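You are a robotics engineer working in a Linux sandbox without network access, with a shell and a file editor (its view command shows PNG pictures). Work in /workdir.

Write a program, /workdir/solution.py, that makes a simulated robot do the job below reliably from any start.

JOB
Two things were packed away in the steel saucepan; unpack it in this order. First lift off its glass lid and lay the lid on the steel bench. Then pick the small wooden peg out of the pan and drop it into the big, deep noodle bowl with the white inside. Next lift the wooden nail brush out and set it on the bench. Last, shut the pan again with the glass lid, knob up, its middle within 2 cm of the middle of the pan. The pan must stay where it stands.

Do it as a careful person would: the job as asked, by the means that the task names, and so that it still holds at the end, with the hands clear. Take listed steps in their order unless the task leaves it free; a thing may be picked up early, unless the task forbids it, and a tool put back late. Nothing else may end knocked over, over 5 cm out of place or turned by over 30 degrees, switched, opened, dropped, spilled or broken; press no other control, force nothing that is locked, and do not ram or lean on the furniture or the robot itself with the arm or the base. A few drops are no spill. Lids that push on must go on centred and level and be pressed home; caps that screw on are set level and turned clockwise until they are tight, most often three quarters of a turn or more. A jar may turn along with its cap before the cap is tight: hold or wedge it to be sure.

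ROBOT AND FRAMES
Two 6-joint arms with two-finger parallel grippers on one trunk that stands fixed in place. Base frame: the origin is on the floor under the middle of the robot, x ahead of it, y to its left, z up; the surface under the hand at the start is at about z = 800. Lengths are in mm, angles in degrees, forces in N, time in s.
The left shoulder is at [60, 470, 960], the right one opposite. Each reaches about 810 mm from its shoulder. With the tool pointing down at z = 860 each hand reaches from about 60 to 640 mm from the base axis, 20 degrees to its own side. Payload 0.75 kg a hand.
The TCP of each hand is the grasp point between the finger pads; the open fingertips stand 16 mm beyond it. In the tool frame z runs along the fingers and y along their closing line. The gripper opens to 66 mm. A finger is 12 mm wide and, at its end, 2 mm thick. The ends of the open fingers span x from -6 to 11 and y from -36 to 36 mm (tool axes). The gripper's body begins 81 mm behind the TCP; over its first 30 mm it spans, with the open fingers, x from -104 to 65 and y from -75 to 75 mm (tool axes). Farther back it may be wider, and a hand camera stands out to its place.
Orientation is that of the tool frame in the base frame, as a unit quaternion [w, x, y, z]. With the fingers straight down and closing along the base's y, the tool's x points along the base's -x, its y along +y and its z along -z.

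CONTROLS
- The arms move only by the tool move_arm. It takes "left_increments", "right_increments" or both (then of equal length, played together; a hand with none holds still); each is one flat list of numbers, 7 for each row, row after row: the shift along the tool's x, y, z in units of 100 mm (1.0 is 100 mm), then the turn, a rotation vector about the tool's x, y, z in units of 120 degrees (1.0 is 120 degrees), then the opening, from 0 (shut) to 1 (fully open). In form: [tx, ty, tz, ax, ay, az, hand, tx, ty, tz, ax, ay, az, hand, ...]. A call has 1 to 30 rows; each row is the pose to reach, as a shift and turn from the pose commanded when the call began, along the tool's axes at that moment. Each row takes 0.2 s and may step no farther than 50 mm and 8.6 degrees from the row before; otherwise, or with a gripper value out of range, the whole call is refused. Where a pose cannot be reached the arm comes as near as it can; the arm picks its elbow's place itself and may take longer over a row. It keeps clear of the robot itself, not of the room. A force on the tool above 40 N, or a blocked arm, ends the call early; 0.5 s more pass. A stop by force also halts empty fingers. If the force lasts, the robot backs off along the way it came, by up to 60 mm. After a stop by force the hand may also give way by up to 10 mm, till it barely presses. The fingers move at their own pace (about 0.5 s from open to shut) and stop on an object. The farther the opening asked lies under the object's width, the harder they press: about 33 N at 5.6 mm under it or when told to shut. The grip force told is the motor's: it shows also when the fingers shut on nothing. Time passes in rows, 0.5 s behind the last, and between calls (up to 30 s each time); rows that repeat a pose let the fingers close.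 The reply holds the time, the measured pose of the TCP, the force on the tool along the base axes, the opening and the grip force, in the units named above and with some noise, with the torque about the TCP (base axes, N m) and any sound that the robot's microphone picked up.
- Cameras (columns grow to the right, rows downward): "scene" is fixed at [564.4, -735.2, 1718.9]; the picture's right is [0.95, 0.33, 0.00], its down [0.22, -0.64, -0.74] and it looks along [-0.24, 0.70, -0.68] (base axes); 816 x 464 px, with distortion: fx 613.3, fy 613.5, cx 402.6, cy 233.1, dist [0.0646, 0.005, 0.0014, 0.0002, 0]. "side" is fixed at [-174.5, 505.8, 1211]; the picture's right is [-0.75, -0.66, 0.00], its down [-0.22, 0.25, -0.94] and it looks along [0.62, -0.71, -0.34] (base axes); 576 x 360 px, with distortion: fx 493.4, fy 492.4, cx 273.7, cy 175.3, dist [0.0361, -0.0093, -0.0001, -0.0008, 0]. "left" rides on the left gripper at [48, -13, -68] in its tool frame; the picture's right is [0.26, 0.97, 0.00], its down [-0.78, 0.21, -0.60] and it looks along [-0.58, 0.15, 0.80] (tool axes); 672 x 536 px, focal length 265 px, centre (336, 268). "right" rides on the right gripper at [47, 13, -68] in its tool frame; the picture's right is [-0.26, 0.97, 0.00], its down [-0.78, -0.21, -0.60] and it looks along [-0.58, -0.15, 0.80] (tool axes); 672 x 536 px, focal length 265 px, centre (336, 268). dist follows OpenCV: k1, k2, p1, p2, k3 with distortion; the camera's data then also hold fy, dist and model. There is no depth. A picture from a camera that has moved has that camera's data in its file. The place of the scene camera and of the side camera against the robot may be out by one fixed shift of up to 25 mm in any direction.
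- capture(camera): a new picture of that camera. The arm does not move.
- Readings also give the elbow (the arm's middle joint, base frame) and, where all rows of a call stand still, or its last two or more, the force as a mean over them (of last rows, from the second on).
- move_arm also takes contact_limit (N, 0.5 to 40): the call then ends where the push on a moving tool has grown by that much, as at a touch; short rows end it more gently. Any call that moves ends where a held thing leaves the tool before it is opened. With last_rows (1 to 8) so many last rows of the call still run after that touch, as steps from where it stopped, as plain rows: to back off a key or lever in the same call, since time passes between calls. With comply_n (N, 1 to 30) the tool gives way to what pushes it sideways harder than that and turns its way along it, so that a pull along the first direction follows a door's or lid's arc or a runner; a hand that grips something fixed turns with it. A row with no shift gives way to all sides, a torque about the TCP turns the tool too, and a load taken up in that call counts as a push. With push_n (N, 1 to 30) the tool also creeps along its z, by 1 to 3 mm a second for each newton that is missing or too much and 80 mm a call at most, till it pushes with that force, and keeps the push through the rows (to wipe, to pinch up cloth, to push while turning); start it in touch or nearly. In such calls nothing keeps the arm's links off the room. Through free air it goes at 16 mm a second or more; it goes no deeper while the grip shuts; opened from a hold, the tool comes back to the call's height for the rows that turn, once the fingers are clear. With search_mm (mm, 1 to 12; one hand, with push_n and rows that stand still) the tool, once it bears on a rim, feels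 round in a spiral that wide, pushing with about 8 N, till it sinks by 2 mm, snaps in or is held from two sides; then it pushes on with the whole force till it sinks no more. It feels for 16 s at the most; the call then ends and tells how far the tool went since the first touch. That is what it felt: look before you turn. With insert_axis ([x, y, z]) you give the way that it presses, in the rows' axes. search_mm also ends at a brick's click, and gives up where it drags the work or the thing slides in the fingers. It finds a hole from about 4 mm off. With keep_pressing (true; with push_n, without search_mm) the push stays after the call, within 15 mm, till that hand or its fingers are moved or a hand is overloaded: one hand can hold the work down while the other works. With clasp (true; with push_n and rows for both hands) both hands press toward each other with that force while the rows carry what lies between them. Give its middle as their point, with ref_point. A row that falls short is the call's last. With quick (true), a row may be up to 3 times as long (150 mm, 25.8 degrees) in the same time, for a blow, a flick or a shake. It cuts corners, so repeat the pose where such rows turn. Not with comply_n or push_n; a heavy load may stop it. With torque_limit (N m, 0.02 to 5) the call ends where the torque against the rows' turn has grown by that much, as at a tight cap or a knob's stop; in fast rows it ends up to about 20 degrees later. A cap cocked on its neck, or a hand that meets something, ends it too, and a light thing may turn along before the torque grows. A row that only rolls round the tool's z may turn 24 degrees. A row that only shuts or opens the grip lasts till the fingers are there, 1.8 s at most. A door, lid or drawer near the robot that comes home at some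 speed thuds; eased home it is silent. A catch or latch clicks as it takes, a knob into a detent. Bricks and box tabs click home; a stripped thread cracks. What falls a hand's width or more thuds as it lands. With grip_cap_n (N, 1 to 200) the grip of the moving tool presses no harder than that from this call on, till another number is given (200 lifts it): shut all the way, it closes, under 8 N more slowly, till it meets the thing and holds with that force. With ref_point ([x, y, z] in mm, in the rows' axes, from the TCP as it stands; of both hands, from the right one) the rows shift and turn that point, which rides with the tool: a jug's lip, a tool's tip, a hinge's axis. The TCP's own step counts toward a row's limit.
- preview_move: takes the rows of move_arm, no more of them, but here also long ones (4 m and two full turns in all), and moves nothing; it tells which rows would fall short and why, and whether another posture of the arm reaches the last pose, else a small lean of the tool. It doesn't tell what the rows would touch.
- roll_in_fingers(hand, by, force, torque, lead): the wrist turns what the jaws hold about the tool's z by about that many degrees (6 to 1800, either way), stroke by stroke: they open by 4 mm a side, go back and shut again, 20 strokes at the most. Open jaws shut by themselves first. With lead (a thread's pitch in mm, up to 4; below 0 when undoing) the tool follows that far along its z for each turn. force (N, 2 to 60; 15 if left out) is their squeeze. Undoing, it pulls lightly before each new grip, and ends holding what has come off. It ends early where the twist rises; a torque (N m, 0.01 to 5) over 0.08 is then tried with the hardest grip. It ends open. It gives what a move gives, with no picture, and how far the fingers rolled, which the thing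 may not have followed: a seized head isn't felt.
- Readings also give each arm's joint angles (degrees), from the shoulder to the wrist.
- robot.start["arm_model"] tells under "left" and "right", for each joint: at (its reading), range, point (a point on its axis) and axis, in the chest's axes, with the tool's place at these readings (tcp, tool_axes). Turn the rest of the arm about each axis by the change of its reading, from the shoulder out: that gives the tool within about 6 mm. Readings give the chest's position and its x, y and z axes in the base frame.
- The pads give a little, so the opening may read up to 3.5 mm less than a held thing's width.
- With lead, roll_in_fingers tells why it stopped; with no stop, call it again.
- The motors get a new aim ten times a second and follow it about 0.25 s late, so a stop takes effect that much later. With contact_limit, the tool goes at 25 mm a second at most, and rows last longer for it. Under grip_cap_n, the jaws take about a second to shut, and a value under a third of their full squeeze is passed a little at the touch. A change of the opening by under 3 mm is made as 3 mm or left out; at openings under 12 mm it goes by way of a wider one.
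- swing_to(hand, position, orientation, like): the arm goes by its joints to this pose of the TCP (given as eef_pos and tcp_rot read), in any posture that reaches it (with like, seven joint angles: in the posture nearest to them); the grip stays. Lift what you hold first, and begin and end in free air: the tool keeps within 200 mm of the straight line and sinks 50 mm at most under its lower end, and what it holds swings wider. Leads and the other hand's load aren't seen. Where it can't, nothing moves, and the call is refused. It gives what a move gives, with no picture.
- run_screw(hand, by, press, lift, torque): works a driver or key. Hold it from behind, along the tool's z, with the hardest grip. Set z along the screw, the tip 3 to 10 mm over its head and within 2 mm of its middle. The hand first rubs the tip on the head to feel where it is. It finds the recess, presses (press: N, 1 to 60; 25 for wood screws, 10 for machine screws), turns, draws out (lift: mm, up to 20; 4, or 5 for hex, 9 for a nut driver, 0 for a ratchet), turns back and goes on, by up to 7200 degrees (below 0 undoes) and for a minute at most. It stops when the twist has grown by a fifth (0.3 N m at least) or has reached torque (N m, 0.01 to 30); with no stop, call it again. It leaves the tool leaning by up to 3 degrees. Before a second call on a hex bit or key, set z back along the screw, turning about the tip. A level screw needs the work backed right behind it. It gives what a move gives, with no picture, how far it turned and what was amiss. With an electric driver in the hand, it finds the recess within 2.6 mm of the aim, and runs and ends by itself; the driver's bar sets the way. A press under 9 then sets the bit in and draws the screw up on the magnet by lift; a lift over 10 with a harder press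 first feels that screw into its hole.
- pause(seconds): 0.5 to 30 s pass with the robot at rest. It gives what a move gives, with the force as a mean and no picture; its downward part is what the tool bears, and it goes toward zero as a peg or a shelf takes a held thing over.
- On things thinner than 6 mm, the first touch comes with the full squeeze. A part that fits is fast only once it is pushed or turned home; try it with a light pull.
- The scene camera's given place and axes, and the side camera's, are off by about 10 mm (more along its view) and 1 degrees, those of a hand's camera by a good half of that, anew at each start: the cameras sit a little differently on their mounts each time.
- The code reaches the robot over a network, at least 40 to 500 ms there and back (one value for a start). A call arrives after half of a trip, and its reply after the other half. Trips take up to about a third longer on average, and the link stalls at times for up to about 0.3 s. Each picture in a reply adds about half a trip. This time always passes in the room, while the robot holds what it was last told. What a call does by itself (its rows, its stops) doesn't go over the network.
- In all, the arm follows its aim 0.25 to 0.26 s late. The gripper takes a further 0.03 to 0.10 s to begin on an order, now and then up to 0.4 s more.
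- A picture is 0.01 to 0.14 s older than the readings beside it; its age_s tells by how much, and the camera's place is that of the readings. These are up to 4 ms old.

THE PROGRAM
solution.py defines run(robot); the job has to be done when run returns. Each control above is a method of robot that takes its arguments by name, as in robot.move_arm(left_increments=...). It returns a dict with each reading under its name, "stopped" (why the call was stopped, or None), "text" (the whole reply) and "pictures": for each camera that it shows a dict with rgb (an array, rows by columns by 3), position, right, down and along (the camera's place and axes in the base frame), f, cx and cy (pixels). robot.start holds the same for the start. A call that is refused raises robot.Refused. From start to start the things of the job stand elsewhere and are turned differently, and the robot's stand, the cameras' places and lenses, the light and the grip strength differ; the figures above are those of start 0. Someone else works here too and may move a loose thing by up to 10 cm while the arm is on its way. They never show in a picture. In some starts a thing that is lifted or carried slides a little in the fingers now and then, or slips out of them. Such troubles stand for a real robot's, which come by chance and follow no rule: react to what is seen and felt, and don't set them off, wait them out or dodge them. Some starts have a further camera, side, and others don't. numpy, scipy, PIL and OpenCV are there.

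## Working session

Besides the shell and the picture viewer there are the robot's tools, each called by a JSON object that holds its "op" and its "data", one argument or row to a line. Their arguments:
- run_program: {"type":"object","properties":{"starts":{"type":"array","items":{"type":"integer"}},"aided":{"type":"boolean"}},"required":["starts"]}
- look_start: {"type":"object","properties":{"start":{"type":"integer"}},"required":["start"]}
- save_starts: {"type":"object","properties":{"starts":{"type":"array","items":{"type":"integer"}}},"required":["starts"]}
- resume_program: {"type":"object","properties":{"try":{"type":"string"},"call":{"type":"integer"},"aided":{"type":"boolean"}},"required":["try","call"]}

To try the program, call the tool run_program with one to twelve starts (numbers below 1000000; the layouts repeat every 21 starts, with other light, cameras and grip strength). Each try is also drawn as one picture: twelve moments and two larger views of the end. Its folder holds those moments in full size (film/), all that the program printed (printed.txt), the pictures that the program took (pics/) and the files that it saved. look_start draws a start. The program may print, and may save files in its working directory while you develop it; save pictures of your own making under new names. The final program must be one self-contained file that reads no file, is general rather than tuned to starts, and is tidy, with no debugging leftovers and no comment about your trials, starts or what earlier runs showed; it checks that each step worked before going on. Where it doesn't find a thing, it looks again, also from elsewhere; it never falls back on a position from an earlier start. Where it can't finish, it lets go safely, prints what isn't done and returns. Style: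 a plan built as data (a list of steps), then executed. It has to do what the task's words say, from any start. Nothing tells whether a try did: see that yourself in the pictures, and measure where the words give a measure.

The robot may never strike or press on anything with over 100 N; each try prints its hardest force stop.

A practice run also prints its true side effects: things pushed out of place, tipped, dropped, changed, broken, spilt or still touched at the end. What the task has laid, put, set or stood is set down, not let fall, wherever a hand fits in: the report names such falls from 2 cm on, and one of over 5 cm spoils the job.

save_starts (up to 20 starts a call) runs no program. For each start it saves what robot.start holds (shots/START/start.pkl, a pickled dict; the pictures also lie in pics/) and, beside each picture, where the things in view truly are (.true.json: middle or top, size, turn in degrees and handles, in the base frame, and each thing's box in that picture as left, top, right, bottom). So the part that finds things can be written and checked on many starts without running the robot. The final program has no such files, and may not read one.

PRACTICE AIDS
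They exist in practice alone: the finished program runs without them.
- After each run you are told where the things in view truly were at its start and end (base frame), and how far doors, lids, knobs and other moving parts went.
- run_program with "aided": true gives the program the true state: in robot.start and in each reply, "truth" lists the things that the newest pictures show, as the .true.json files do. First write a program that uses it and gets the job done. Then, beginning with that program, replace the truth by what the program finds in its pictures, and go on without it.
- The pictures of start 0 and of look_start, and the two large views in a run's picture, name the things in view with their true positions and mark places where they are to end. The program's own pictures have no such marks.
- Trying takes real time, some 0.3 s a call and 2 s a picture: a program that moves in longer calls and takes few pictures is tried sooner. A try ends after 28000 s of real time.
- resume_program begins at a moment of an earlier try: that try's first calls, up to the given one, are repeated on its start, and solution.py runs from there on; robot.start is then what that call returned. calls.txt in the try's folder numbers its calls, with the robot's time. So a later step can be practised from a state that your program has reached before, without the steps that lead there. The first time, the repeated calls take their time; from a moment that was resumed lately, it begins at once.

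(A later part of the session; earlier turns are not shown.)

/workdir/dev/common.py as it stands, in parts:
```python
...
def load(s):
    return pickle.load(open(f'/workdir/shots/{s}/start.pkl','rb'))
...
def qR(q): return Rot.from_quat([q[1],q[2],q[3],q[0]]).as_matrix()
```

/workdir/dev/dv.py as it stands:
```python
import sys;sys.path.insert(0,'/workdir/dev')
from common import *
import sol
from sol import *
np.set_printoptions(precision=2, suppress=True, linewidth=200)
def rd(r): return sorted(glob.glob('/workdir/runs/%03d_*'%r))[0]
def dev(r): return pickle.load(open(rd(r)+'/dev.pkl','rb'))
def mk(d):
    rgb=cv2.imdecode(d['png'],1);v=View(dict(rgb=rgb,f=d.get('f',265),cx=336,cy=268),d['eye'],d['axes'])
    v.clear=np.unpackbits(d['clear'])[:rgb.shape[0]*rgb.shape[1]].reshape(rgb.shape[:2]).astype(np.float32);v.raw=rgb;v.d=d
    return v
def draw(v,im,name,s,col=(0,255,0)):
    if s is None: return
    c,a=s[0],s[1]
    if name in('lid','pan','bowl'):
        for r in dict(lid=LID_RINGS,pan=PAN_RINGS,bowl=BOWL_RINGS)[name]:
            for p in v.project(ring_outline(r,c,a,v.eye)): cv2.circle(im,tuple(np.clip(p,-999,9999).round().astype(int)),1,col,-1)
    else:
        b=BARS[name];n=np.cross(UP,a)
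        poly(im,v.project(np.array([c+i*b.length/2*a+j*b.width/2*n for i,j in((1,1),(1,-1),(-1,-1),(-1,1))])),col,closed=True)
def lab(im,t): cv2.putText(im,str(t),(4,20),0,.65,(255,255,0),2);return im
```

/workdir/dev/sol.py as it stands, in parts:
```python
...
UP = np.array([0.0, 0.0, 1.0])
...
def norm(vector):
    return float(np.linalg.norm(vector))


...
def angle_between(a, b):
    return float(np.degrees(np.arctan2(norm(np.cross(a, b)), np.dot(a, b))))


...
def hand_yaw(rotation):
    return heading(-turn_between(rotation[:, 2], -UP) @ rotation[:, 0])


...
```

```bash
cd /workdir && sed -i 's|^def rd(r).*|def rd(r): return sorted(glob.glob("/workdir/runs/%03d_start%s"%(r if type(r)==tuple else (r,"*"))))[0]|' dev/dv.py && cat > dev/ev.py <<'E'
import sys;sys.path.insert(0,'/workdir/dev')
from dv import *
N={'lid':'saucepan lid','pan':'saucepan','peg':'bag peg','brush':'nail brush','bowl':'noodle bowl'}
def events(d,names=N):
    D=pickle.load(open(d+'/dev.pkl','rb'));last={};st={};prev={}
    print('==',d.split('/')[-1])
    for i,(n,k,r) in enumerate(D['log']):
        prev=st;st={**st,**r}
        side='right' if 'right_increments' in k or k.get('camera')=='right' else 'left'
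        for t in r.get('truth') or []:
            nm=[a for a in N if N[a]==t['name']];nm=nm[0] if nm else t['name']
            if 'sprung' in nm or 'centre' not in t: continue
            c=np.array(t['centre'])
            if nm in last and norm(c-last[nm])>=(1.9 if nm in('pan','bowl') else 4):
                P=np.array(st[side+'_eef_pos']);g=st[side+'_grip_force'];R=qR(st[side+'_tcp_rot'])
                if not(g>5 and norm(P-c)<45):
                    print(' #%d %.0fs'%(i+1,st['time']),nm,last[nm],'->',c,'yaw',t.get('yaw'),'tilt',t.get('tilt'),'|',n[:4],side[0],np.round(prev.get(side+'_eef_pos',0)),P.round(),'yaw %.0f lean %.0f'%(hand_yaw(R),angle_between(R[:,2],-UP)),'gap',st[side+'_finger_gap'],(r.get('stopped') or '')[:60])
                last[nm]=c
            last.setdefault(nm,c)
if __name__=='__main__':
    for a in sys.argv[1:]:
        for d in sorted(glob.glob('/workdir/runs/'+a)): events(d)
E
python3 dev/ev.py '007*' '008*' | cut -c1-230
```

```text
== 007_start0
 #4 10s mug [550. 275. 847.] -> [610. 390. 847.] yaw -120.0 tilt 0 | move l [ 346.  175. 1117.] [ 252.  465. 1088.] yaw 0 lean 1 gap 66.0 
 #5 12s mug [610. 390. 847.] -> [550. 275. 847.] yaw -70.0 tilt 0 | move r [ 248. -473. 1089.] [ 350. -171. 1114.] yaw -0 lean 5 gap 66.0 
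 #5 12s mug [550. 275. 847.] -> [610. 390. 847.] yaw -120.0 tilt 0 | move r [ 248. -473. 1089.] [ 350. -171. 1114.] yaw -0 lean 5 gap 66.0 
 #6 12s mug [610. 390. 847.] -> [550. 275. 847.] yaw -70.0 tilt 0 | capt r [ 350. -171. 1114.] [ 350. -171. 1114.] yaw -0 lean 5 gap 66.0 
 #6 12s mug [550. 275. 847.] -> [610. 390. 847.] yaw -120.0 tilt 0 | capt r [ 350. -171. 1114.] [ 350. -171. 1114.] yaw -0 lean 5 gap 66.0 
 #7 16s mug [610. 390. 847.] -> [550. 275. 847.] yaw -70.0 tilt 0 | move r [ 350. -171. 1114.] [ 251. -472. 1087.] yaw 0 lean 1 gap 66.0 
 #7 16s mug [550. 275. 847.] -> [610. 390. 847.] yaw -120.0 tilt 0 | move r [ 350. -171. 1114.] [ 251. -472. 1087.] yaw 0 lean 1 gap 66.0 
 #8 19s mug [610. 390. 847.] -> [550. 275. 847.] yaw -70.0 tilt 0 | move l [ 251.  465. 1088.] [ 326.  157. 1116.] yaw 0 lean 0 gap 66.0 
 #10 23s mug [550. 275. 847.] -> [610. 390. 847.] yaw -120.0 tilt 0 | move l [ 326.  157. 1116.] [ 391.  436. 1124.] yaw -0 lean 1 gap 66.0 
 #10 23s handleless tea cup [535.  65. 839.] -> [705. 345. 839.] yaw -90.0 tilt 0 | move l [ 326.  157. 1116.] [ 391.  436. 1124.] yaw -0 lean 1 gap 66.0 
 #11 23s mug [610. 390. 847.] -> [550. 275. 847.] yaw -70.0 tilt 0 | capt l [ 391.  436. 1124.] [ 391.  436. 1124.] yaw -0 lean 1 gap 66.0 
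 #11 23s mug [550. 275. 847.] -> [610. 390. 847.] yaw -120.0 tilt 0 | capt l [ 391.  436. 1124.] [ 391.  436. 1124.] yaw -0 lean 1 gap 66.0 
 #12 26s handleless tea cup [705. 345. 839.] -> [535.  65. 839.] yaw -90.0 tilt 0 | move l [ 391.  436. 1124.] [ 329.  153. 1031.] yaw -45 lean 1 gap 66.0 
 #12 26s mug [610. 390. 847.] -> [550. 275. 847.] yaw -70.0 tilt 0 | move l [ 391.  436. 1124.] [ 329.  153. 1031.] yaw -45 lean 1 gap 66.0 
 #12 26s mug [550. 275. 847.] -> [610. 390. 847.] yaw -120.0 tilt 0 | move l [ 391.  436. 1124.] [ 329.  153. 1031.] yaw -45 lean 1 gap 66.0 
 #13 26s mug [610. 390. 847.] -> [550. 275. 847.] yaw -70.0 tilt 0 | capt l [ 329.  153. 1031.] [ 329.  153. 1031.] yaw -45 lean 1 gap 66.0 
 #13 26s mug [550. 275. 847.] -> [610. 390. 847.] yaw -120.0 tilt 0 | capt l [ 329.  153. 1031.] [ 329.  153. 1031.] yaw -45 lean 1 gap 66.0 
 #14 28s mug [610. 390. 847.] -> [550. 275. 847.] yaw -70.0 tilt 0 | move l [ 329.  153. 1031.] [328. 148. 989.] yaw -45 lean 0 gap 66.0 
 #14 28s mug [550. 275. 847.] -> [610. 390. 847.] yaw -120.0 tilt 0 | move l [ 329.  153. 1031.] [328. 148. 989.] yaw -45 lean 0 gap 66.0 
 #15 28s mug [610. 390. 847.] -> [550. 275. 847.] yaw -70.0 tilt 0 | capt l [328. 148. 989.] [328. 148. 989.] yaw -45 lean 0 gap 66.0 
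 #15 28s mug [550. 275. 847.] -> [610. 390. 847.] yaw -120.0 tilt 0 | capt l [328. 148. 989.] [328. 148. 989.] yaw -45 lean 0 gap 66.0 
 #16 30s mug [610. 390. 847.] -> [550. 275. 847.] yaw -70.0 tilt 0 | move l [328. 148. 989.] [325. 148. 968.] yaw -45 lean 0 gap 66.0 
 #16 30s mug [550. 275. 847.] -> [610. 390. 847.] yaw -120.0 tilt 0 | move l [328. 148. 989.] [325. 148. 968.] yaw -45 lean 0 gap 66.0 
 #17 32s mug [610. 390. 847.] -> [550. 275. 847.] yaw -70.0 tilt 0 | move l [325. 148. 968.] [325. 148. 942.] yaw -45 lean 0 gap 66.0 
 #17 32s mug [550. 275. 847.] -> [610. 390. 847.] yaw -120.0 tilt 0 | move l [325. 148. 968.] [325. 148. 942.] yaw -45 lean 0 gap 66.0 
 #18 33s mug [610. 390. 847.] -> [550. 275. 847.] yaw -70.0 tilt 0 | move l [325. 148. 942.] [325. 148. 942.] yaw -45 lean 0 gap 36.9 
 #18 33s mug [550. 275. 847.] -> [610. 390. 847.] yaw -120.0 tilt 0 | move l [325. 148. 942.] [325. 148. 942.] yaw -45 lean 0 gap 36.9 
 #19 35s mug [610. 390. 847.] -> [550. 275. 847.] yaw -70.0 tilt 0 | move l [325. 148. 942.] [326. 147. 967.] yaw -45 lean 1 gap 36.9 
 #19 35s mug [550. 275. 847.] -> [610. 390. 847.] yaw -120.0 tilt 0 | move l [325. 148. 942.] [326. 147. 967.] yaw -45 lean 1 gap 36.9 
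 #20 36s mug [610. 390. 847.] -> [550. 275. 847.] yaw -70.0 tilt 0 | move l [326. 147. 967.] [326. 148. 973.] yaw -45 lean 1 gap 36.9 
 #20 36s mug [550. 275. 847.] -> [610. 390. 847.] yaw -120.0 tilt 0 | move l [326. 147. 967.] [326. 148. 973.] yaw -45 lean 1 gap 36.9 
 #21 39s mug [610. 390. 847.] -> [550. 275. 847.] yaw -70.0 tilt 0 | move l [326. 148. 973.] [409. 437. 980.] yaw -0 lean 2 gap 36.9 
 #21 39s mug [550. 275. 847.] -> [610. 390. 847.] yaw -120.0 tilt 0 | move l [326. 148. 973.] [409. 437. 980.] yaw -0 lean 2 gap 36.9 
 #21 39s handleless tea cup [535.  65. 839.] -> [705. 345. 839.] yaw -90.0 tilt 0 | move l [326. 148. 973.] [409. 437. 980.] yaw -0 lean 2 gap 36.9 
 #22 41s mug [610. 390. 847.] -> [550. 275. 847.] yaw -70.0 tilt 0 | move l [409. 437. 980.] [414. 437. 868.] yaw 0 lean 1 gap 36.9 
 #22 41s mug [550. 275. 847.] -> [610. 390. 847.] yaw -120.0 tilt 0 | move l [409. 437. 980.] [414. 437. 868.] yaw 0 lean 1 gap 36.9 
 #23 42s mug [610. 390. 847.] -> [550. 275. 847.] yaw -70.0 tilt 0 | move l [414. 437. 868.] [414. 438. 865.] yaw 0 lean 1 gap 36.9 
 #23 42s mug [550. 275. 847.] -> [610. 390. 847.] yaw -120.0 tilt 0 | move l [414. 437. 868.] [414. 438. 865.] yaw 0 lean 1 gap 36.9 
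 #24 43s mug [610. 390. 847.] -> [550. 275. 847.] yaw -70.0 tilt 0 | move l [414. 438. 865.] [414. 438. 863.] yaw 0 lean 1 gap 36.9 
 #24 43s mug [550. 275. 847.] -> [610. 390. 847.] yaw -120.0 tilt 0 | move l [414. 438. 865.] [414. 438. 863.] yaw 0 lean 1 gap 36.9 
 #25 44s mug [610. 390. 847.] -> [550. 275. 847.] yaw -70.0 tilt 0 | move l [414. 438. 863.] [414. 438. 860.] yaw 0 lean 0 gap 36.9 
 #25 44s mug [550. 275. 847.] -> [610. 390. 847.] yaw -120.0 tilt 0 | move l [414. 438. 863.] [414. 438. 860.] yaw 0 lean 0 gap 36.9 
 #26 45s mug [610. 390. 847.] -> [550. 275. 847.] yaw -70.0 tilt 0 | move l [414. 438. 860.] [414. 437. 858.] yaw 0 lean 0 gap 36.9 
 #26 45s mug [550. 275. 847.] -> [610. 390. 847.] yaw -120.0 tilt 0 | move l [414. 438. 860.] [414. 437. 858.] yaw 0 lean 0 gap 36.9 
 #27 46s mug [610. 390. 847.] -> [550. 275. 847.] yaw -70.0 tilt 0 | move l [414. 437. 858.] [414. 438. 856.] yaw 0 lean 1 gap 36.9 
 #27 46s mug [550. 275. 847.] -> [610. 390. 847.] yaw -120.0 tilt 0 | move l [414. 437. 858.] [414. 438. 856.] yaw 0 lean 1 gap 36.9 
 #28 47s mug [610. 390. 847.] -> [550. 275. 847.] yaw -70.0 tilt 0 | move l [414. 438. 856.] [414. 437. 855.] yaw 0 lean 1 gap 36.9 
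 #28 47s mug [550. 275. 847.] -> [610. 390. 847.] yaw -120.0 tilt 0 | move l [414. 438. 856.] [414. 437. 855.] yaw 0 lean 1 gap 36.9 
 #29 48s mug [610. 390. 847.] -> [550. 275. 847.] yaw -70.0 tilt 0 | move l [414. 437. 855.] [416. 438. 854.] yaw 0 lean 1 gap 36.9 
 #29 48s mug [550. 275. 847.] -> [610. 390. 847.] yaw -120.0 tilt 0 | move l [414. 437. 855.] [416. 438. 854.] yaw 0 lean 1 gap 36.9 
 #30 49s mug [610. 390. 847.] -> [550. 275. 847.] yaw -70.0 tilt 0 | move l [416. 438. 854.] [416. 438. 853.] yaw 0 lean 1 gap 36.9 
 #30 49s mug [550. 275. 847.] -> [610. 390. 847.] yaw -120.0 tilt 0 | move l [416. 438. 854.] [416. 438. 853.] yaw 0 lean 1 gap 36.9 
 #31 50s mug [610. 390. 847.] -> [550. 275. 847.] yaw -70.0 tilt 0 | move l [416. 438. 853.] [416. 438. 853.] yaw 0 lean 1 gap 36.9 
 #31 50s mug [550. 275. 847.] -> [610. 390. 847.] yaw -120.0 tilt 0 | move l [416. 438. 853.] [416. 438. 853.] yaw 0 lean 1 gap 36.9 
 #32 51s mug [610. 390. 847.] -> [550. 275. 847.] yaw -70.0 tilt 0 | move l [416. 438. 853.] [414. 438. 852.] yaw 1 lean 0 gap 66.0 
 #32 51s mug [550. 275. 847.] -> [610. 390. 847.] yaw -120.0 tilt 0 | move l [416. 438. 853.] [414. 438. 852.] yaw 1 lean 0 gap 66.0 
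 #33 53s mug [610. 390. 847.] -> [550. 275. 847.] yaw -70.0 tilt 0 | move l [414. 438. 852.] [412. 436. 988.] yaw 0 lean 0 gap 66.0 
 #33 53s mug [550. 275. 847.] -> [610. 390. 847.] yaw -120.0 tilt 0 | move l [414. 438. 852.] [412. 436. 988.] yaw 0 lean 0 gap 66.0 
 #34 54s mug [610. 390. 847.] -> [550. 275. 847.] yaw -70.0 tilt 0 | move l [412. 436. 988.] [ 414.  437. 1024.] yaw 0 lean 0 gap 66.0 
 #34 54s mug [550. 275. 847.] -> [610. 390. 847.] yaw -120.0 tilt 0 | move l [412. 436. 988.] [ 414.  437. 1024.] yaw 0 lean 0 gap 66.0 
 #35 54s mug [610. 390. 847.] -> [550. 275. 847.] yaw -70.0 tilt 0 | capt l [ 414.  437. 1024.] [ 414.  437. 1024.] yaw 0 lean 0 gap 66.0 
 #35 54s mug [550. 275. 847.] -> [610. 390. 847.] yaw -120.0 tilt 0 | capt l [ 414.  437. 1024.] [ 414.  437. 1024.] yaw 0 lean 0 gap 66.0 
 #36 58s handleless tea cup [705. 345. 839.] -> [535.  65. 839.] yaw -90.0 tilt 0 | move l [ 414.  437. 1024.] [337. 162. 988.] yaw -0 lean 1 gap 66.0 
 #36 58s mug [610. 390. 847.] -> [550. 275. 847.] yaw -70.0 tilt 0 | move l [ 414.  437. 1024.] [337. 162. 988.] yaw -0 lean 1 gap 66.0 
 #36 58s mug [550. 275. 847.] -> [610. 390. 847.] yaw -120.0 tilt 0 | move l [ 414.  437. 1024.] [337. 162. 988.] yaw -0 lean 1 gap 66.0 
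 #37 58s mug [610. 390. 847.] -> [550. 275. 847.] yaw -70.0 tilt 0 | capt l [337. 162. 988.] [337. 162. 988.] yaw -0 lean 1 gap 66.0 
 #43 70s mug [550. 275. 847.] -> [610. 390. 847.] yaw -120.0 tilt 0 | capt l [310. 157. 951.] [310. 157. 951.] yaw 176 lean 1 gap 31.9 
 #44 72s mug [610. 390. 847.] -> [550. 275. 847.] yaw -70.0 tilt 0 | move l [310. 157. 951.] [308. 154. 869.] yaw 176 lean 1 gap 31.9 
 #44 72s mug [550. 275. 847.] -> [610. 390. 847.] yaw -120.0 tilt 0 | move l [310. 157. 951.] [308. 154. 869.] yaw 176 lean 1 gap 31.9 
 #45 73s mug [610. 390. 847.] -> [550. 275. 847.] yaw -70.0 tilt 0 | move l [308. 154. 869.] [303. 154. 862.] yaw 176 lean 1 gap 31.9 
 #45 73s mug [550. 275. 847.] -> [610. 390. 847.] yaw -120.0 tilt 0 | move l [308. 154. 869.] [303. 154. 862.] yaw 176 lean 1 gap 31.9 
 #46 73s mug [610. 390. 847.] -> [550. 275. 847.] yaw -70.0 tilt 0 | capt l [303. 154. 862.] [303. 154. 862.] yaw 176 lean 1 gap 31.9 
 #46 73s mug [550. 275. 847.] -> [610. 390. 847.] yaw -120.0 tilt 0 | capt l [303. 154. 862.] [303. 154. 862.] yaw 176 lean 1 gap 31.9 
 #47 80s mug [610. 390. 847.] -> [550. 275. 847.] yaw -70.0 tilt 0 | move l [303. 154. 862.] [304. 153. 845.] yaw -27 lean 3 gap 31.9 
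 #47 80s mug [550. 275. 847.] -> [610. 390. 847.] yaw -120.0 tilt 0 | move l [303. 154. 862.] [304. 153. 845.] yaw -27 lean 3 gap 31.9 
 #48 82s mug [610. 390. 847.] -> [550. 275. 847.] yaw -70.0 tilt 0 | move l [304. 153. 845.] [304. 152. 843.] yaw -6 lean 4 gap 31.9 
 #48 82s mug [550. 275. 847.] -> [610. 390. 847.] yaw -120.0 tilt 0 | move l [304. 153. 845.] [304. 152. 843.] yaw -6 lean 4 gap 31.9 
 #49 83s mug [610. 390. 847.] -> [550. 275. 847.] yaw -70.0 tilt 0 | move l [304. 152. 843.] [304. 149. 843.] yaw -5 lean 4 gap 31.9 
 #49 83s mug [550. 275. 847.] -> [610. 390. 847.] yaw -120.0 tilt 0 | move l [304. 152. 843.] [304. 149. 843.] yaw -5 lean 4 gap 31.9 
 #50 84s mug [610. 390. 847.] -> [550. 275. 847.] yaw -70.0 tilt 0 | move l [304. 149. 843.] [302. 149. 829.] yaw -5 lean 4 gap 31.9 
 #50 84s mug [550. 275. 847.] -> [610. 390. 847.] yaw -120.0 tilt 0 | move l [304. 149. 843.] [302. 149. 829.] yaw -5 lean 4 gap 31.9 
 #51 85s mug [610. 390. 847.] -> [550. 275. 847.] yaw -70.0 tilt 0 | move l [302. 149. 829.] [302. 149. 827.] yaw -5 lean 4 gap 31.9 
 #51 85s mug [550. 275. 847.] -> [610. 390. 847.] yaw -120.0 tilt 0 | move l [302. 149. 829.] [302. 149. 827.] yaw -5 lean 4 gap 31.9 
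 #52 86s mug [610. 390. 847.] -> [550. 275. 847.] yaw -70.0 tilt 0 | move l [302. 149. 827.] [302. 149. 824.] yaw -5 lean 4 gap 31.9 
 #52 86s mug [550. 275. 847.] -> [610. 390. 847.] yaw -120.0 tilt 0 | move l [302. 149. 827.] [302. 149. 824.] yaw -5 lean 4 gap 31.9 
 #53 87s mug [610. 390. 847.] -> [550. 275. 847.] yaw -70.0 tilt 0 | move l [302. 149. 824.] [302. 149. 824.] yaw -5 lean 4 gap 31.9 
 #53 87s mug [550. 275. 847.] -> [610. 390. 847.] yaw -120.0 tilt 0 | move l [302. 149. 824.] [302. 149. 824.] yaw -5 lean 4 gap 31.9 
 #54 88s mug [610. 390. 847.] -> [550. 275. 847.] yaw -70.0 tilt 0 | move l [302. 149. 824.] [302. 149. 824.] yaw -5 lean 4 gap 32.5 
 #54 88s mug [550. 275. 847.] -> [610. 390. 847.] yaw -120.0 tilt 0 | move l [302. 149. 824.] [302. 149. 824.] yaw -5 lean 4 gap 32.5 
 #55 89s mug [610. 390. 847.] -> [550. 275. 847.] yaw -70.0 tilt 0 | move l [302. 149. 824.] [302. 149. 824.] yaw -5 lean 4 gap 32.2 
 #55 89s mug [550. 275. 847.] -> [610. 390. 847.] yaw -120.0 tilt 0 | move l [302. 149. 824.] [302. 149. 824.] yaw -5 lean 4 gap 32.2 
 #56 90s brush [351. 150. 828.] -> [350. 144. 828.] yaw -91.0 tilt 3 | move l [302. 149. 824.] [302. 150. 824.] yaw -5 lean 4 gap 14.3 
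 #56 90s pan [409. 150. 858.] -> [409. 144. 858.] yaw -1.0 tilt 3 | move l [302. 149. 824.] [302. 150. 824.] yaw -5 lean 4 gap 14.3 
 #56 90s mug [610. 390. 847.] -> [550. 275. 847.] yaw -70.0 tilt 0 | move l [302. 149. 824.] [302. 150. 824.] yaw -5 lean 4 gap 14.3 
 #56 90s mug [550. 275. 847.] -> [610. 390. 847.] yaw -120.0 tilt 0 | move l [302. 149. 824.] [302. 150. 824.] yaw -5 lean 4 gap 14.3 
 #57 91s mug [610. 390. 847.] -> [550. 275. 847.] yaw -70.0 tilt 0 | move l [302. 150. 824.] [296. 152. 823.] yaw -5 lean 5 gap 14.3 
 #57 91s mug [550. 275. 847.] -> [610. 390. 847.] yaw -120.0 tilt 0 | move l [302. 150. 824.] [296. 152. 823.] yaw -5 lean 5 gap 14.3 
 #58 94s mug [610. 390. 847.] -> [550. 275. 847.] yaw -70.0 tilt 0 | move l [296. 152. 823.] [294. 153. 954.] yaw -5 lean 5 gap 14.3 
 #58 94s mug [550. 275. 847.] -> [610. 390. 847.] yaw -120.0 tilt 0 | move l [296. 152. 823.] [294. 153. 954.] yaw -5 lean 5 gap 14.3 
 #63 103s peg [361. -68. 870.] -> [365. -77. 819.] yaw -133.0 tilt 10 | move l [354. -69. 877.] [354. -69. 877.] yaw -61 lean 28 gap 32.2 
 #66 110s mug [610. 390. 847.] -> [550. 275. 847.] yaw -70.0 tilt 0 | move l [353. -69. 992.] [ 246.  472. 1089.] yaw 0 lean 2 gap 32.2 
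 #70 120s mug [550. 275. 847.] -> [610. 390. 847.] yaw -120.0 tilt 0 | move l [ 246.  473. 1091.] [ 350.  156. 1005.] yaw 0 lean 1 gap 66.0 
 #71 120s mug [610. 390. 847.] -> [550. 275. 847.] yaw -70.0 tilt 0 | capt l [ 350.  156. 1005.] [ 350.  156. 1005.] yaw 0 lean 1 gap 66.0 
 #72 123s mug [550. 275. 847.] -> [610. 390. 847.] yaw -120.0 tilt 0 | move l [ 350.  156. 1005.] [ 380.  427. 1121.] yaw -0 lean 1 gap 66.0 
 #72 123s handleless tea cup [535.  65. 839.] -> [705. 345. 839.] yaw -90.0 tilt 0 | move l [ 350.  156. 1005.] [ 380.  427. 1121.] yaw -0 lean 1 gap 66.0 
 #73 123s mug [610. 390. 847.] -> [550. 275. 847.] yaw -70.0 tilt 0 | capt l [ 380.  427. 1121.] [ 380.  427. 1121.] yaw -0 lean 1 gap 66.0 
 #73 123s mug [550. 275. 847.] -> [610. 390. 847.] yaw -120.0 tilt 0 | capt l [ 380.  427. 1121.] [ 380.  427. 1121.] yaw -0 lean 1 gap 66.0 
 #74 129s handleless tea cup [705. 345. 839.] -> [535.  65. 839.] yaw -90.0 tilt 0 | move l [ 380.  427. 1121.] [353. 147. 956.] yaw -96 lean 18 gap 53.9 
 #74 129s mug [610. 390. 847.] -> [550. 275. 847.] yaw -70.0 tilt 0 | move l [ 380.  427. 1121.] [353. 147. 956.] yaw -96 lean 18 gap 53.9 
 #74 129s mug [550. 275. 847.] -> [610. 390. 847.] yaw -120.0 tilt 0 | move l [ 380.  427. 1121.] [353. 147. 956.] yaw -96 lean 18 gap 53.9 
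< truncated lines 113-1126 >
...yaw 0 lean 0 gap 37.5 
 #30 52s mug [650. 275. 847.] -> [710. 390. 847.] yaw -120.0 tilt 0 | move l [506. 421. 861.] [506. 421. 858.] yaw 0 lean 0 gap 37.5 
 #31 53s mug [710. 390. 847.] -> [650. 275. 847.] yaw -70.0 tilt 0 | move l [506. 421. 858.] [506. 422. 856.] yaw 0 lean 1 gap 37.5 
 #31 53s mug [650. 275. 847.] -> [710. 390. 847.] yaw -120.0 tilt 0 | move l [506. 421. 858.] [506. 422. 856.] yaw 0 lean 1 gap 37.5 
 #32 54s mug [710. 390. 847.] -> [650. 275. 847.] yaw -70.0 tilt 0 | move l [506. 422. 856.] [507. 421. 854.] yaw 0 lean 1 gap 37.5 
 #32 54s mug [650. 275. 847.] -> [710. 390. 847.] yaw -120.0 tilt 0 | move l [506. 422. 856.] [507. 421. 854.] yaw 0 lean 1 gap 37.5 
 #33 55s mug [710. 390. 847.] -> [650. 275. 847.] yaw -70.0 tilt 0 | move l [507. 421. 854.] [507. 422. 854.] yaw 0 lean 1 gap 37.5 
 #33 55s mug [650. 275. 847.] -> [710. 390. 847.] yaw -120.0 tilt 0 | move l [507. 421. 854.] [507. 422. 854.] yaw 0 lean 1 gap 37.5 
 #34 56s mug [710. 390. 847.] -> [650. 275. 847.] yaw -70.0 tilt 0 | move l [507. 422. 854.] [508. 421. 852.] yaw 0 lean 1 gap 37.2 
 #34 56s mug [650. 275. 847.] -> [710. 390. 847.] yaw -120.0 tilt 0 | move l [507. 422. 854.] [508. 421. 852.] yaw 0 lean 1 gap 37.2 
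 #35 57s mug [710. 390. 847.] -> [650. 275. 847.] yaw -70.0 tilt 0 | move l [508. 421. 852.] [508. 421. 852.] yaw 0 lean 1 gap 37.2 
 #35 57s mug [650. 275. 847.] -> [710. 390. 847.] yaw -120.0 tilt 0 | move l [508. 421. 852.] [508. 421. 852.] yaw 0 lean 1 gap 37.2 
 #36 59s mug [710. 390. 847.] -> [650. 275. 847.] yaw -70.0 tilt 0 | move l [508. 421. 852.] [508. 421. 852.] yaw 0 lean 1 gap 66.0 
 #36 59s mug [650. 275. 847.] -> [710. 390. 847.] yaw -120.0 tilt 0 | move l [508. 421. 852.] [508. 421. 852.] yaw 0 lean 1 gap 66.0 
 #37 61s mug [710. 390. 847.] -> [650. 275. 847.] yaw -70.0 tilt 0 | move l [508. 421. 852.] [507. 419. 988.] yaw 0 lean 1 gap 66.0 
 #37 61s mug [650. 275. 847.] -> [710. 390. 847.] yaw -120.0 tilt 0 | move l [508. 421. 852.] [507. 419. 988.] yaw 0 lean 1 gap 66.0 
 #38 62s mug [710. 390. 847.] -> [650. 275. 847.] yaw -70.0 tilt 0 | move l [507. 419. 988.] [ 505.  420. 1021.] yaw 0 lean 0 gap 66.0 
 #38 62s mug [650. 275. 847.] -> [710. 390. 847.] yaw -120.0 tilt 0 | move l [507. 419. 988.] [ 505.  420. 1021.] yaw 0 lean 0 gap 66.0 
 #39 62s mug [710. 390. 847.] -> [650. 275. 847.] yaw -70.0 tilt 0 | capt l [ 505.  420. 1021.] [ 505.  420. 1021.] yaw 0 lean 0 gap 66.0 
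 #39 62s mug [650. 275. 847.] -> [710. 390. 847.] yaw -120.0 tilt 0 | capt l [ 505.  420. 1021.] [ 505.  420. 1021.] yaw 0 lean 0 gap 66.0 
 #40 66s handleless tea cup [805. 345. 839.] -> [635.  65. 839.] yaw -90.0 tilt 0 | move l [ 505.  420. 1021.] [434. 151. 993.] yaw 0 lean 1 gap 66.0 
 #40 66s mug [710. 390. 847.] -> [650. 275. 847.] yaw -70.0 tilt 0 | move l [ 505.  420. 1021.] [434. 151. 993.] yaw 0 lean 1 gap 66.0 
 #40 66s mug [650. 275. 847.] -> [710. 390. 847.] yaw -120.0 tilt 0 | move l [ 505.  420. 1021.] [434. 151. 993.] yaw 0 lean 1 gap 66.0 
 #41 66s mug [710. 390. 847.] -> [650. 275. 847.] yaw -70.0 tilt 0 | capt l [434. 151. 993.] [434. 151. 993.] yaw 0 lean 1 gap 66.0 
 #51 88s mug [650. 275. 847.] -> [710. 390. 847.] yaw -120.0 tilt 0 | capt l [404. 150. 948.] [404. 150. 948.] yaw -179 lean 1 gap 32.0 
 #52 91s mug [710. 390. 847.] -> [650. 275. 847.] yaw -70.0 tilt 0 | move l [404. 150. 948.] [398. 150. 862.] yaw -179 lean 0 gap 32.0 
 #66 106s pan [509. 150. 858.] -> [509. 147. 858.] yaw 0.0 tilt 3 | move l [397. 146. 823.] [397. 148. 824.] yaw -180 lean 1 gap 14.2 
 #68 109s mug [650. 275. 847.] -> [710. 390. 847.] yaw -120.0 tilt 0 | move l [391. 147. 830.] [391. 147. 955.] yaw -180 lean 1 gap 14.2 
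 #69 113s mug [710. 390. 847.] -> [650. 275. 847.] yaw -70.0 tilt 0 | move l [391. 147. 955.] [418. -34. 962.] yaw -130 lean 28 gap 14.2 
 #88 136s peg [422. -41. 806.] -> [425. -45. 805.] yaw -39.0 tilt 0 | move l [419. -44. 818.] [420. -46. 823.] yaw -130 lean 31 gap 31.8 
 #116 181s peg [ 424. -334.  870.] -> [ 416. -321.  820.] yaw -52.0 tilt 72 | move r [ 433. -333.  881.] [ 433. -333.  880.] yaw 20 lean 1 gap 32.2 
 #121 191s mug [650. 275. 847.] -> [710. 390. 847.] yaw -120.0 tilt 0 | move l [ 246.  474. 1088.] [439. 156. 997.] yaw 1 lean 2 gap 66.0 
 #122 191s mug [710. 390. 847.] -> [650. 275. 847.] yaw -70.0 tilt 0 | capt l [439. 156. 997.] [439. 156. 997.] yaw 1 lean 2 gap 66.0 
 #123 194s mug [650. 275. 847.] -> [710. 390. 847.] yaw -120.0 tilt 0 | move l [439. 156. 997.] [ 461.  431. 1124.] yaw -0 lean 3 gap 66.0 
 #124 194s mug [710. 390. 847.] -> [650. 275. 847.] yaw -70.0 tilt 0 | capt l [ 461.  431. 1124.] [ 461.  431. 1124.] yaw -0 lean 3 gap 66.0 
 #124 194s mug [650. 275. 847.] -> [710. 390. 847.] yaw -120.0 tilt 0 | capt l [ 461.  431. 1124.] [ 461.  431. 1124.] yaw -0 lean 3 gap 66.0 
 #125 199s mug [710. 390. 847.] -> [650. 275. 847.] yaw -70.0 tilt 0 | move l [ 461.  431. 1124.] [450. 148. 950.] yaw -90 lean 12 gap 54.0 
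 #125 199s mug [650. 275. 847.] -> [710. 390. 847.] yaw -120.0 tilt 0 | move l [ 461.  431. 1124.] [450. 148. 950.] yaw -90 lean 12 gap 54.0 
 #126 199s mug [710. 390. 847.] -> [650. 275. 847.] yaw -70.0 tilt 0 | capt l [450. 148. 950.] [450. 148. 950.] yaw -90 lean 12 gap 54.0 
 #126 199s mug [650. 275. 847.] -> [710. 390. 847.] yaw -120.0 tilt 0 | capt l [450. 148. 950.] [450. 148. 950.] yaw -90 lean 12 gap 54.0 
 #127 201s mug [710. 390. 847.] -> [650. 275. 847.] yaw -70.0 tilt 0 | move l [450. 148. 950.] [447. 142. 887.] yaw -85 lean 12 gap 54.0 
 #127 201s mug [650. 275. 847.] -> [710. 390. 847.] yaw -120.0 tilt 0 | move l [450. 148. 950.] [447. 142. 887.] yaw -85 lean 12 gap 54.0 
 #128 201s mug [710. 390. 847.] -> [650. 275. 847.] yaw -70.0 tilt 0 | capt l [447. 142. 887.] [447. 142. 887.] yaw -85 lean 12 gap 54.0 
 #128 201s mug [650. 275. 847.] -> [710. 390. 847.] yaw -120.0 tilt 0 | capt l [447. 142. 887.] [447. 142. 887.] yaw -85 lean 12 gap 54.0 
 #129 203s mug [710. 390. 847.] -> [650. 275. 847.] yaw -70.0 tilt 0 | move l [447. 142. 887.] [448. 142. 872.] yaw -89 lean 8 gap 54.0 
 #129 203s mug [650. 275. 847.] -> [710. 390. 847.] yaw -120.0 tilt 0 | move l [447. 142. 887.] [448. 142. 872.] yaw -89 lean 8 gap 54.0 
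 #130 204s mug [710. 390. 847.] -> [650. 275. 847.] yaw -70.0 tilt 0 | move l [448. 142. 872.] [446. 143. 870.] yaw -89 lean 8 gap 54.0 
 #130 204s mug [650. 275. 847.] -> [710. 390. 847.] yaw -120.0 tilt 0 | move l [448. 142. 872.] [446. 143. 870.] yaw -89 lean 8 gap 54.0 
 #131 206s mug [710. 390. 847.] -> [650. 275. 847.] yaw -70.0 tilt 0 | move l [446. 143. 870.] [446. 142. 839.] yaw -89 lean 8 gap 54.0 
 #131 206s mug [650. 275. 847.] -> [710. 390. 847.] yaw -120.0 tilt 0 | move l [446. 143. 870.] [446. 142. 839.] yaw -89 lean 8 gap 54.0 
 #132 207s mug [710. 390. 847.] -> [650. 275. 847.] yaw -70.0 tilt 0 | move l [446. 142. 839.] [446. 142. 839.] yaw -89 lean 8 gap 35.2 
 #132 207s mug [650. 275. 847.] -> [710. 390. 847.] yaw -120.0 tilt 0 | move l [446. 142. 839.] [446. 142. 839.] yaw -89 lean 8 gap 35.2 
 #133 209s mug [710. 390. 847.] -> [650. 275. 847.] yaw -70.0 tilt 0 | move l [446. 142. 839.] [445. 143. 949.] yaw -89 lean 7 gap 35.2 
 #133 209s mug [650. 275. 847.] -> [710. 390. 847.] yaw -120.0 tilt 0 | move l [446. 142. 839.] [445. 143. 949.] yaw -89 lean 7 gap 35.2 
 #136 219s mug [710. 390. 847.] -> [650. 275. 847.] yaw -70.0 tilt 0 | move l [440. 678. 953.] [439. 681. 842.] yaw 45 lean 0 gap 35.0 
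 #137 220s mug [650. 275. 847.] -> [710. 390. 847.] yaw -120.0 tilt 0 | move l [439. 681. 842.] [439. 681. 840.] yaw 45 lean 0 gap 35.0 
 #137 220s mug [710. 390. 847.] -> [650. 275. 847.] yaw -70.0 tilt 0 | move l [439. 681. 842.] [439. 681. 840.] yaw 45 lean 0 gap 35.0 
 #138 221s mug [650. 275. 847.] -> [710. 390. 847.] yaw -120.0 tilt 0 | move l [439. 681. 840.] [439. 681. 837.] yaw 45 lean 0 gap 35.0 
 #138 221s mug [710. 390. 847.] -> [650. 275. 847.] yaw -70.0 tilt 0 | move l [439. 681. 840.] [439. 681. 837.] yaw 45 lean 0 gap 35.0 
 #139 222s mug [650. 275. 847.] -> [710. 390. 847.] yaw -120.0 tilt 0 | move l [439. 681. 837.] [440. 681. 836.] yaw 45 lean 0 gap 35.0 
 #139 222s mug [710. 390. 847.] -> [650. 275. 847.] yaw -70.0 tilt 0 | move l [439. 681. 837.] [440. 681. 836.] yaw 45 lean 0 gap 35.0 
 #140 223s mug [650. 275. 847.] -> [710. 390. 847.] yaw -120.0 tilt 0 | move l [440. 681. 836.] [440. 681. 836.] yaw 45 lean 0 gap 35.0 
 #140 223s mug [710. 390. 847.] -> [650. 275. 847.] yaw -70.0 tilt 0 | move l [440. 681. 836.] [440. 681. 836.] yaw 45 lean 0 gap 35.0 
 #141 224s mug [650. 275. 847.] -> [710. 390. 847.] yaw -120.0 tilt 0 | move l [440. 681. 836.] [440. 682. 835.] yaw 45 lean 0 gap 35.0 
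 #141 224s mug [710. 390. 847.] -> [650. 275. 847.] yaw -70.0 tilt 0 | move l [440. 681. 836.] [440. 682. 835.] yaw 45 lean 0 gap 35.0 
 #142 225s mug [650. 275. 847.] -> [710. 390. 847.] yaw -120.0 tilt 0 | move l [440. 682. 835.] [441. 682. 835.] yaw 45 lean 0 gap 35.0 
 #142 225s mug [710. 390. 847.] -> [650. 275. 847.] yaw -70.0 tilt 0 | move l [440. 682. 835.] [441. 682. 835.] yaw 45 lean 0 gap 35.0 
 #143 228s mug [650. 275. 847.] -> [710. 390. 847.] yaw -120.0 tilt 0 | move l [441. 682. 835.] [441. 682. 836.] yaw 45 lean 0 gap 54.0 
 #143 228s mug [710. 390. 847.] -> [650. 275. 847.] yaw -70.0 tilt 0 | move l [441. 682. 835.] [441. 682. 836.] yaw 45 lean 0 gap 54.0 
 #144 230s mug [650. 275. 847.] -> [710. 390. 847.] yaw -120.0 tilt 0 | move l [441. 682. 836.] [442. 681. 986.] yaw 45 lean 0 gap 54.0 
 #147 236s mug [710. 390. 847.] -> [650. 275. 847.] yaw -70.0 tilt 0 | move l [ 437.  680. 1011.] [ 506.  421. 1026.] yaw -0 lean 0 gap 66.0 
 #147 236s mug [650. 275. 847.] -> [710. 390. 847.] yaw -120.0 tilt 0 | move l [ 437.  680. 1011.] [ 506.  421. 1026.] yaw -0 lean 0 gap 66.0 
 #147 236s handleless tea cup [635.  65. 839.] -> [805. 345. 839.] yaw -90.0 tilt 0 | move l [ 437.  680. 1011.] [ 506.  421. 1026.] yaw -0 lean 0 gap 66.0 
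 #148 236s mug [710. 390. 847.] -> [650. 275. 847.] yaw -70.0 tilt 0 | capt l [ 506.  421. 1026.] [ 506.  421. 1026.] yaw -0 lean 0 gap 66.0 
 #148 236s mug [650. 275. 847.] -> [710. 390. 847.] yaw -120.0 tilt 0 | capt l [ 506.  421. 1026.] [ 506.  421. 1026.] yaw -0 lean 0 gap 66.0 
 #149 240s handleless tea cup [805. 345. 839.] -> [635.  65. 839.] yaw -90.0 tilt 0 | move l [ 506.  421. 1026.] [426. 146. 981.] yaw -0 lean 1 gap 66.0 
 #149 240s mug [710. 390. 847.] -> [650. 275. 847.] yaw -70.0 tilt 0 | move l [ 506.  421. 1026.] [426. 146. 981.] yaw -0 lean 1 gap 66.0 
 #149 240s mug [650. 275. 847.] -> [710. 390. 847.] yaw -120.0 tilt 0 | move l [ 506.  421. 1026.] [426. 146. 981.] yaw -0 lean 1 gap 66.0 
 #150 240s mug [710. 390. 847.] -> [650. 275. 847.] yaw -70.0 tilt 0 | capt l [426. 146. 981.] [426. 146. 981.] yaw -0 lean 1 gap 66.0 
 #152 244s mug [650. 275. 847.] -> [710. 390. 847.] yaw -120.0 tilt 0 | move l [426. 145. 990.] [514. 422. 957.] yaw -0 lean 0 gap 66.0 
 #152 244s handleless tea cup [635.  65. 839.] -> [805. 345. 839.] yaw -90.0 tilt 0 | move l [426. 145. 990.] [514. 422. 957.] yaw -0 lean 0 gap 66.0 
 #153 245s mug [710. 390. 847.] -> [650. 275. 847.] yaw -70.0 tilt 0 | move l [514. 422. 957.] [510. 422. 948.] yaw -0 lean 0 gap 66.0 
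 #153 245s mug [650. 275. 847.] -> [710. 390. 847.] yaw -120.0 tilt 0 | move l [514. 422. 957.] [510. 422. 948.] yaw -0 lean 0 gap 66.0 
 #154 245s mug [710. 390. 847.] -> [650. 275. 847.] yaw -70.0 tilt 0 | capt l [510. 422. 948.] [510. 422. 948.] yaw -0 lean 0 gap 66.0 
 #154 245s mug [650. 275. 847.] -> [710. 390. 847.] yaw -120.0 tilt 0 | capt l [510. 422. 948.] [510. 422. 948.] yaw -0 lean 0 gap 66.0 
 #155 248s mug [710. 390. 847.] -> [650. 275. 847.] yaw -70.0 tilt 0 | move l [510. 422. 948.] [508. 423. 897.] yaw 0 lean 0 gap 66.0 
 #155 248s mug [650. 275. 847.] -> [710. 390. 847.] yaw -120.0 tilt 0 | move l [510. 422. 948.] [508. 423. 897.] yaw 0 lean 0 gap 66.0 
 #156 248s mug [710. 390. 847.] -> [650. 275. 847.] yaw -70.0 tilt 0 | capt l [508. 423. 897.] [508. 423. 897.] yaw 0 lean 0 gap 66.0 
 #156 248s mug [650. 275. 847.] -> [710. 390. 847.] yaw -120.0 tilt 0 | capt l [508. 423. 897.] [508. 423. 897.] yaw 0 lean 0 gap 66.0 
 #157 250s mug [710. 390. 847.] -> [650. 275. 847.] yaw -70.0 tilt 0 | move l [508. 423. 897.] [510. 423. 877.] yaw 0 lean 1 gap 66.0 
 #157 250s mug [650. 275. 847.] -> [710. 390. 847.] yaw -120.0 tilt 0 | move l [508. 423. 897.] [510. 423. 877.] yaw 0 lean 1 gap 66.0 
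 #158 251s mug [710. 390. 847.] -> [650. 275. 847.] yaw -70.0 tilt 0 | move l [510. 423. 877.] [509. 421. 873.] yaw -0 lean 0 gap 66.0 
 #158 251s mug [650. 275. 847.] -> [710. 390. 847.] yaw -120.0 tilt 0 | move l [510. 423. 877.] [509. 421. 873.] yaw -0 lean 0 gap 66.0 
 #159 252s mug [710. 390. 847.] -> [650. 275. 847.] yaw -70.0 tilt 0 | move l [509. 421. 873.] [509. 421. 880.] yaw -0 lean 0 gap 66.0 
 #159 252s mug [650. 275. 847.] -> [710. 390. 847.] yaw -120.0 tilt 0 | move l [509. 421. 873.] [509. 421. 880.] yaw -0 lean 0 gap 66.0 
 #160 254s mug [710. 390. 847.] -> [650. 275. 847.] yaw -70.0 tilt 0 | move l [509. 421. 880.] [510. 421. 858.] yaw -0 lean 1 gap 66.0 
 #160 254s mug [650. 275. 847.] -> [710. 390. 847.] yaw -120.0 tilt 0 | move l [509. 421. 880.] [510. 421. 858.] yaw -0 lean 1 gap 66.0 
 #161 255s mug [710. 390. 847.] -> [650. 275. 847.] yaw -70.0 tilt 0 | move l [510. 421. 858.] [509. 420. 853.] yaw 0 lean 0 gap 66.0 
 #161 255s mug [650. 275. 847.] -> [710. 390. 847.] yaw -120.0 tilt 0 | move l [510. 421. 858.] [509. 420. 853.] yaw 0 lean 0 gap 66.0 
 #162 256s mug [710. 390. 847.] -> [650. 275. 847.] yaw -70.0 tilt 0 | move l [509. 420. 853.] [509. 421. 853.] yaw 0 lean 0 gap 37.5 
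 #162 256s mug [650. 275. 847.] -> [710. 390. 847.] yaw -120.0 tilt 0 | move l [509. 420. 853.] [509. 421. 853.] yaw 0 lean 0 gap 37.5 
 #163 259s mug [710. 390. 847.] -> [650. 275. 847.] yaw -70.0 tilt 0 | move l [509. 421. 853.] [508. 421. 967.] yaw -0 lean 2 gap 37.5 
 #163 259s mug [650. 275. 847.] -> [710. 390. 847.] yaw -120.0 tilt 0 | move l [509. 421. 853.] [508. 421. 967.] yaw -0 lean 2 gap 37.5 
 #164 260s mug [710. 390. 847.] -> [650. 275. 847.] yaw -70.0 tilt 0 | move l [508. 421. 967.] [508. 422. 977.] yaw 0 lean 1 gap 37.5 
 #164 260s mug [650. 275. 847.] -> [710. 390. 847.] yaw -120.0 tilt 0 | move l [508. 421. 967.] [508. 422. 977.] yaw 0 lean 1 gap 37.5 
 #165 263s handleless tea cup [805. 345. 839.] -> [635.  65. 839.] yaw -90.0 tilt 0 | move l [508. 422. 977.] [426. 147. 982.] yaw -0 lean 2 gap 37.5 
 #165 263s mug [710. 390. 847.] -> [650. 275. 847.] yaw -70.0 tilt 0 | move l [508. 422. 977.] [426. 147. 982.] yaw -0 lean 2 gap 37.5 
 #165 263s mug [650. 275. 847.] -> [710. 390. 847.] yaw -120.0 tilt 0 | move l [508. 422. 977.] [426. 147. 982.] yaw -0 lean 2 gap 37.5 
 #166 263s mug [710. 390. 847.] -> [650. 275. 847.] yaw -70.0 tilt 0 | capt l [426. 147. 982.] [426. 147. 982.] yaw -0 lean 2 gap 37.5 
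```

```bash
cd /workdir && sed -i "s/if 'sprung' in nm or 'centre' not in t: continue/if nm not in N: continue/; s/,'|',n\[:4\],side\[0\],np.round(prev.get(side+'_eef_pos',0)),P.round(),/,'|',side[0],'z%d'%prev.get(side+'_eef_pos',[0,0,0])[2],P.astype(int),/; s/nm,last\[nm\],'->',c,/nm,(c-last[nm]).astype(int),'->',c.astype(int),/; s/\[:60\]/[:20]/" dev/ev.py && python3 dev/ev.py '008*' | cut -c1-150 | head -70
```

```text
== 008_start1
 #61 114s brush [ 0 -7  0] -> [351 143 828] yaw -89.0 tilt 3 | l z823 [298 152 823] yaw 177 lean 4 gap 14.1 
 #61 114s pan [ 0 -5  0] -> [409 145 858] yaw 1.0 tilt 3 | l z823 [298 152 823] yaw 177 lean 4 gap 14.1 
 #74 137s peg [ 2 -1 -5] -> [336 -28 805] yaw -29.0 tilt 0 | l z817 [336 -33 820] yaw -122 lean 17 gap 31.8 
 #172 283s brush [-45  16  -3] -> [306 159 825] yaw -88.0 tilt 3 | l z949 [348 151 888] yaw -93 lean 12 gap 54.0 
== 008_start2
 #55 84s pan [ 0 -8  0] -> [409 142 858] yaw -1.0 tilt 3 | l z824 [310 155 824] yaw -1 lean 0 gap 14.3 
 #61 98s peg [ 15 -26 -61] -> [ 330 -159  819] yaw -148.0 tilt 10 | l z889 [ 317 -125  887] yaw -66 lean 39 gap 32.0 
 #75 127s brush [-51  -7  -3] -> [299 136 825] yaw -91.0 tilt 3 | l z951 [340 151 885] yaw -92 lean 7 gap 54.1 
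 #89 144s brush [-3 -3  0] -> [296 133 825] yaw -83.0 tilt 3 | l z836 [298 141 918] yaw -92 lean 12 gap 0.0 stopped in row 6 (le
 #119 194s brush [ 1  1 -4] -> [337 628 817] yaw 45.0 tilt 0 | l z827 [335 621 825] yaw 45 lean 0 gap 54.1 
== 008_start3
 #62 102s peg [ 13 -27 -42] -> [ 354 -126  822] yaw 28.0 tilt 9 | l z875 [345 -91 875] yaw -63 lean 32 gap 32.3 
 #92 156s brush [ 0  0 -4] -> [333 663 817] yaw 43.0 tilt 0 | l z828 [335 663 828] yaw 45 lean 0 gap 54.2 
== 008_start4
 #36 68s lid [-9  6 -2] -> [396 690 829] yaw 45.0 tilt 0 | l z851 [407 684 852] yaw 45 lean 1 gap 65.2 
 #63 123s peg [  5 -23 -44] -> [ 320 -142  820] yaw 36.0 tilt 12 | l z873 [ 308 -119  871] yaw -66 lean 36 gap 32.3 
 #99 191s brush [ 2  0 -4] -> [427 369 817] yaw 8.0 tilt 0 | l z833 [419 370 829] yaw 0 lean 0 gap 54.0 
 #124 238s pan [2 1 0] -> [411 151 858] yaw 1.0 tilt 3 | l z952 [333 151 950] yaw 0 lean 0 gap 37.0 
 #127 242s pan [3 0 0] -> [414 151 858] yaw 1.0 tilt 3 | l z946 [333 150 944] yaw -0 lean 1 gap 37.0 
 #129 244s pan [2 0 0] -> [416 151 858] yaw 1.0 tilt 3 | l z941 [333 149 940] yaw -0 lean 1 gap 37.0 
 #132 248s lid [ 7 14 -7] -> [336 164 915] yaw 60.0 tilt 0 | l z940 [335 151 936] yaw 0 lean 0 gap 65.8 
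 #132 248s pan [ 1 32 -9] -> [417 183 849] yaw 13.0 tilt 0 | l z940 [335 151 936] yaw 0 lean 0 gap 65.8 
 #189 326s pan [-2  1  0] -> [415 184 849] yaw 13.0 tilt 0 | l z944 [348 167 942] yaw 0 lean 0 gap 37.4 
 #193 331s lid [-2  9 -2] -> [339 177 919] yaw 60.0 tilt 5 | l z940 [347 164 941] yaw 0 lean 1 gap 65.2 
 #193 331s pan [-2  6  0] -> [413 190 849] yaw 14.0 tilt 0 | l z940 [347 164 941] yaw 0 lean 1 gap 65.2 
 #254 416s lid [-2 11 -1] -> [331 192 919] yaw 59.0 tilt 5 | l z940 [341 178 941] yaw 0 lean 0 gap 65.7 
 #254 416s pan [-3 10  0] -> [410 200 849] yaw 11.0 tilt 0 | l z940 [341 178 941] yaw 0 lean 0 gap 65.7 
 #286 458s lid [-3 10 -1] -> [330 198 918] yaw 57.0 tilt 4 | l z939 [339 185 940] yaw 0 lean 1 gap 65.2 
 #286 458s pan [-3  6  0] -> [407 206 849] yaw 9.0 tilt 0 | l z939 [339 185 940] yaw 0 lean 1 gap 65.2 
== 008_start5
 #63 108s pan [ 0 -3  0] -> [409 197 858] yaw 0.0 tilt 3 | l z823 [300 205 823] yaw 177 lean 0 gap 14.3 
 #69 123s peg [  1 -10 -54] -> [349 -50 819] yaw 27.0 tilt 10 | l z875 [349 -39 874] yaw -61 lean 24 gap 32.4 
 #91 165s brush [-69   0  -4] -> [282 200 824] yaw -84.0 tilt 177 | l z836 [350 200 923] yaw -92 lean 7 gap 0.0 stopped in row 6 (le
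== 008_start8
 #66 106s pan [ 0 -3  0] -> [509 147 858] yaw 0.0 tilt 3 | l z823 [397 147 823] yaw -180 lean 1 gap 14.2 
 #88 136s peg [ 3 -4 -1] -> [425 -45 805] yaw -39.0 tilt 0 | l z818 [420 -45 823] yaw -130 lean 31 gap 31.8 
 #116 181s peg [ -8  13 -50] -> [ 416 -321  820] yaw -52.0 tilt 72 | r z881 [ 433 -333  880] yaw 20 lean 1 gap 32.2 
```

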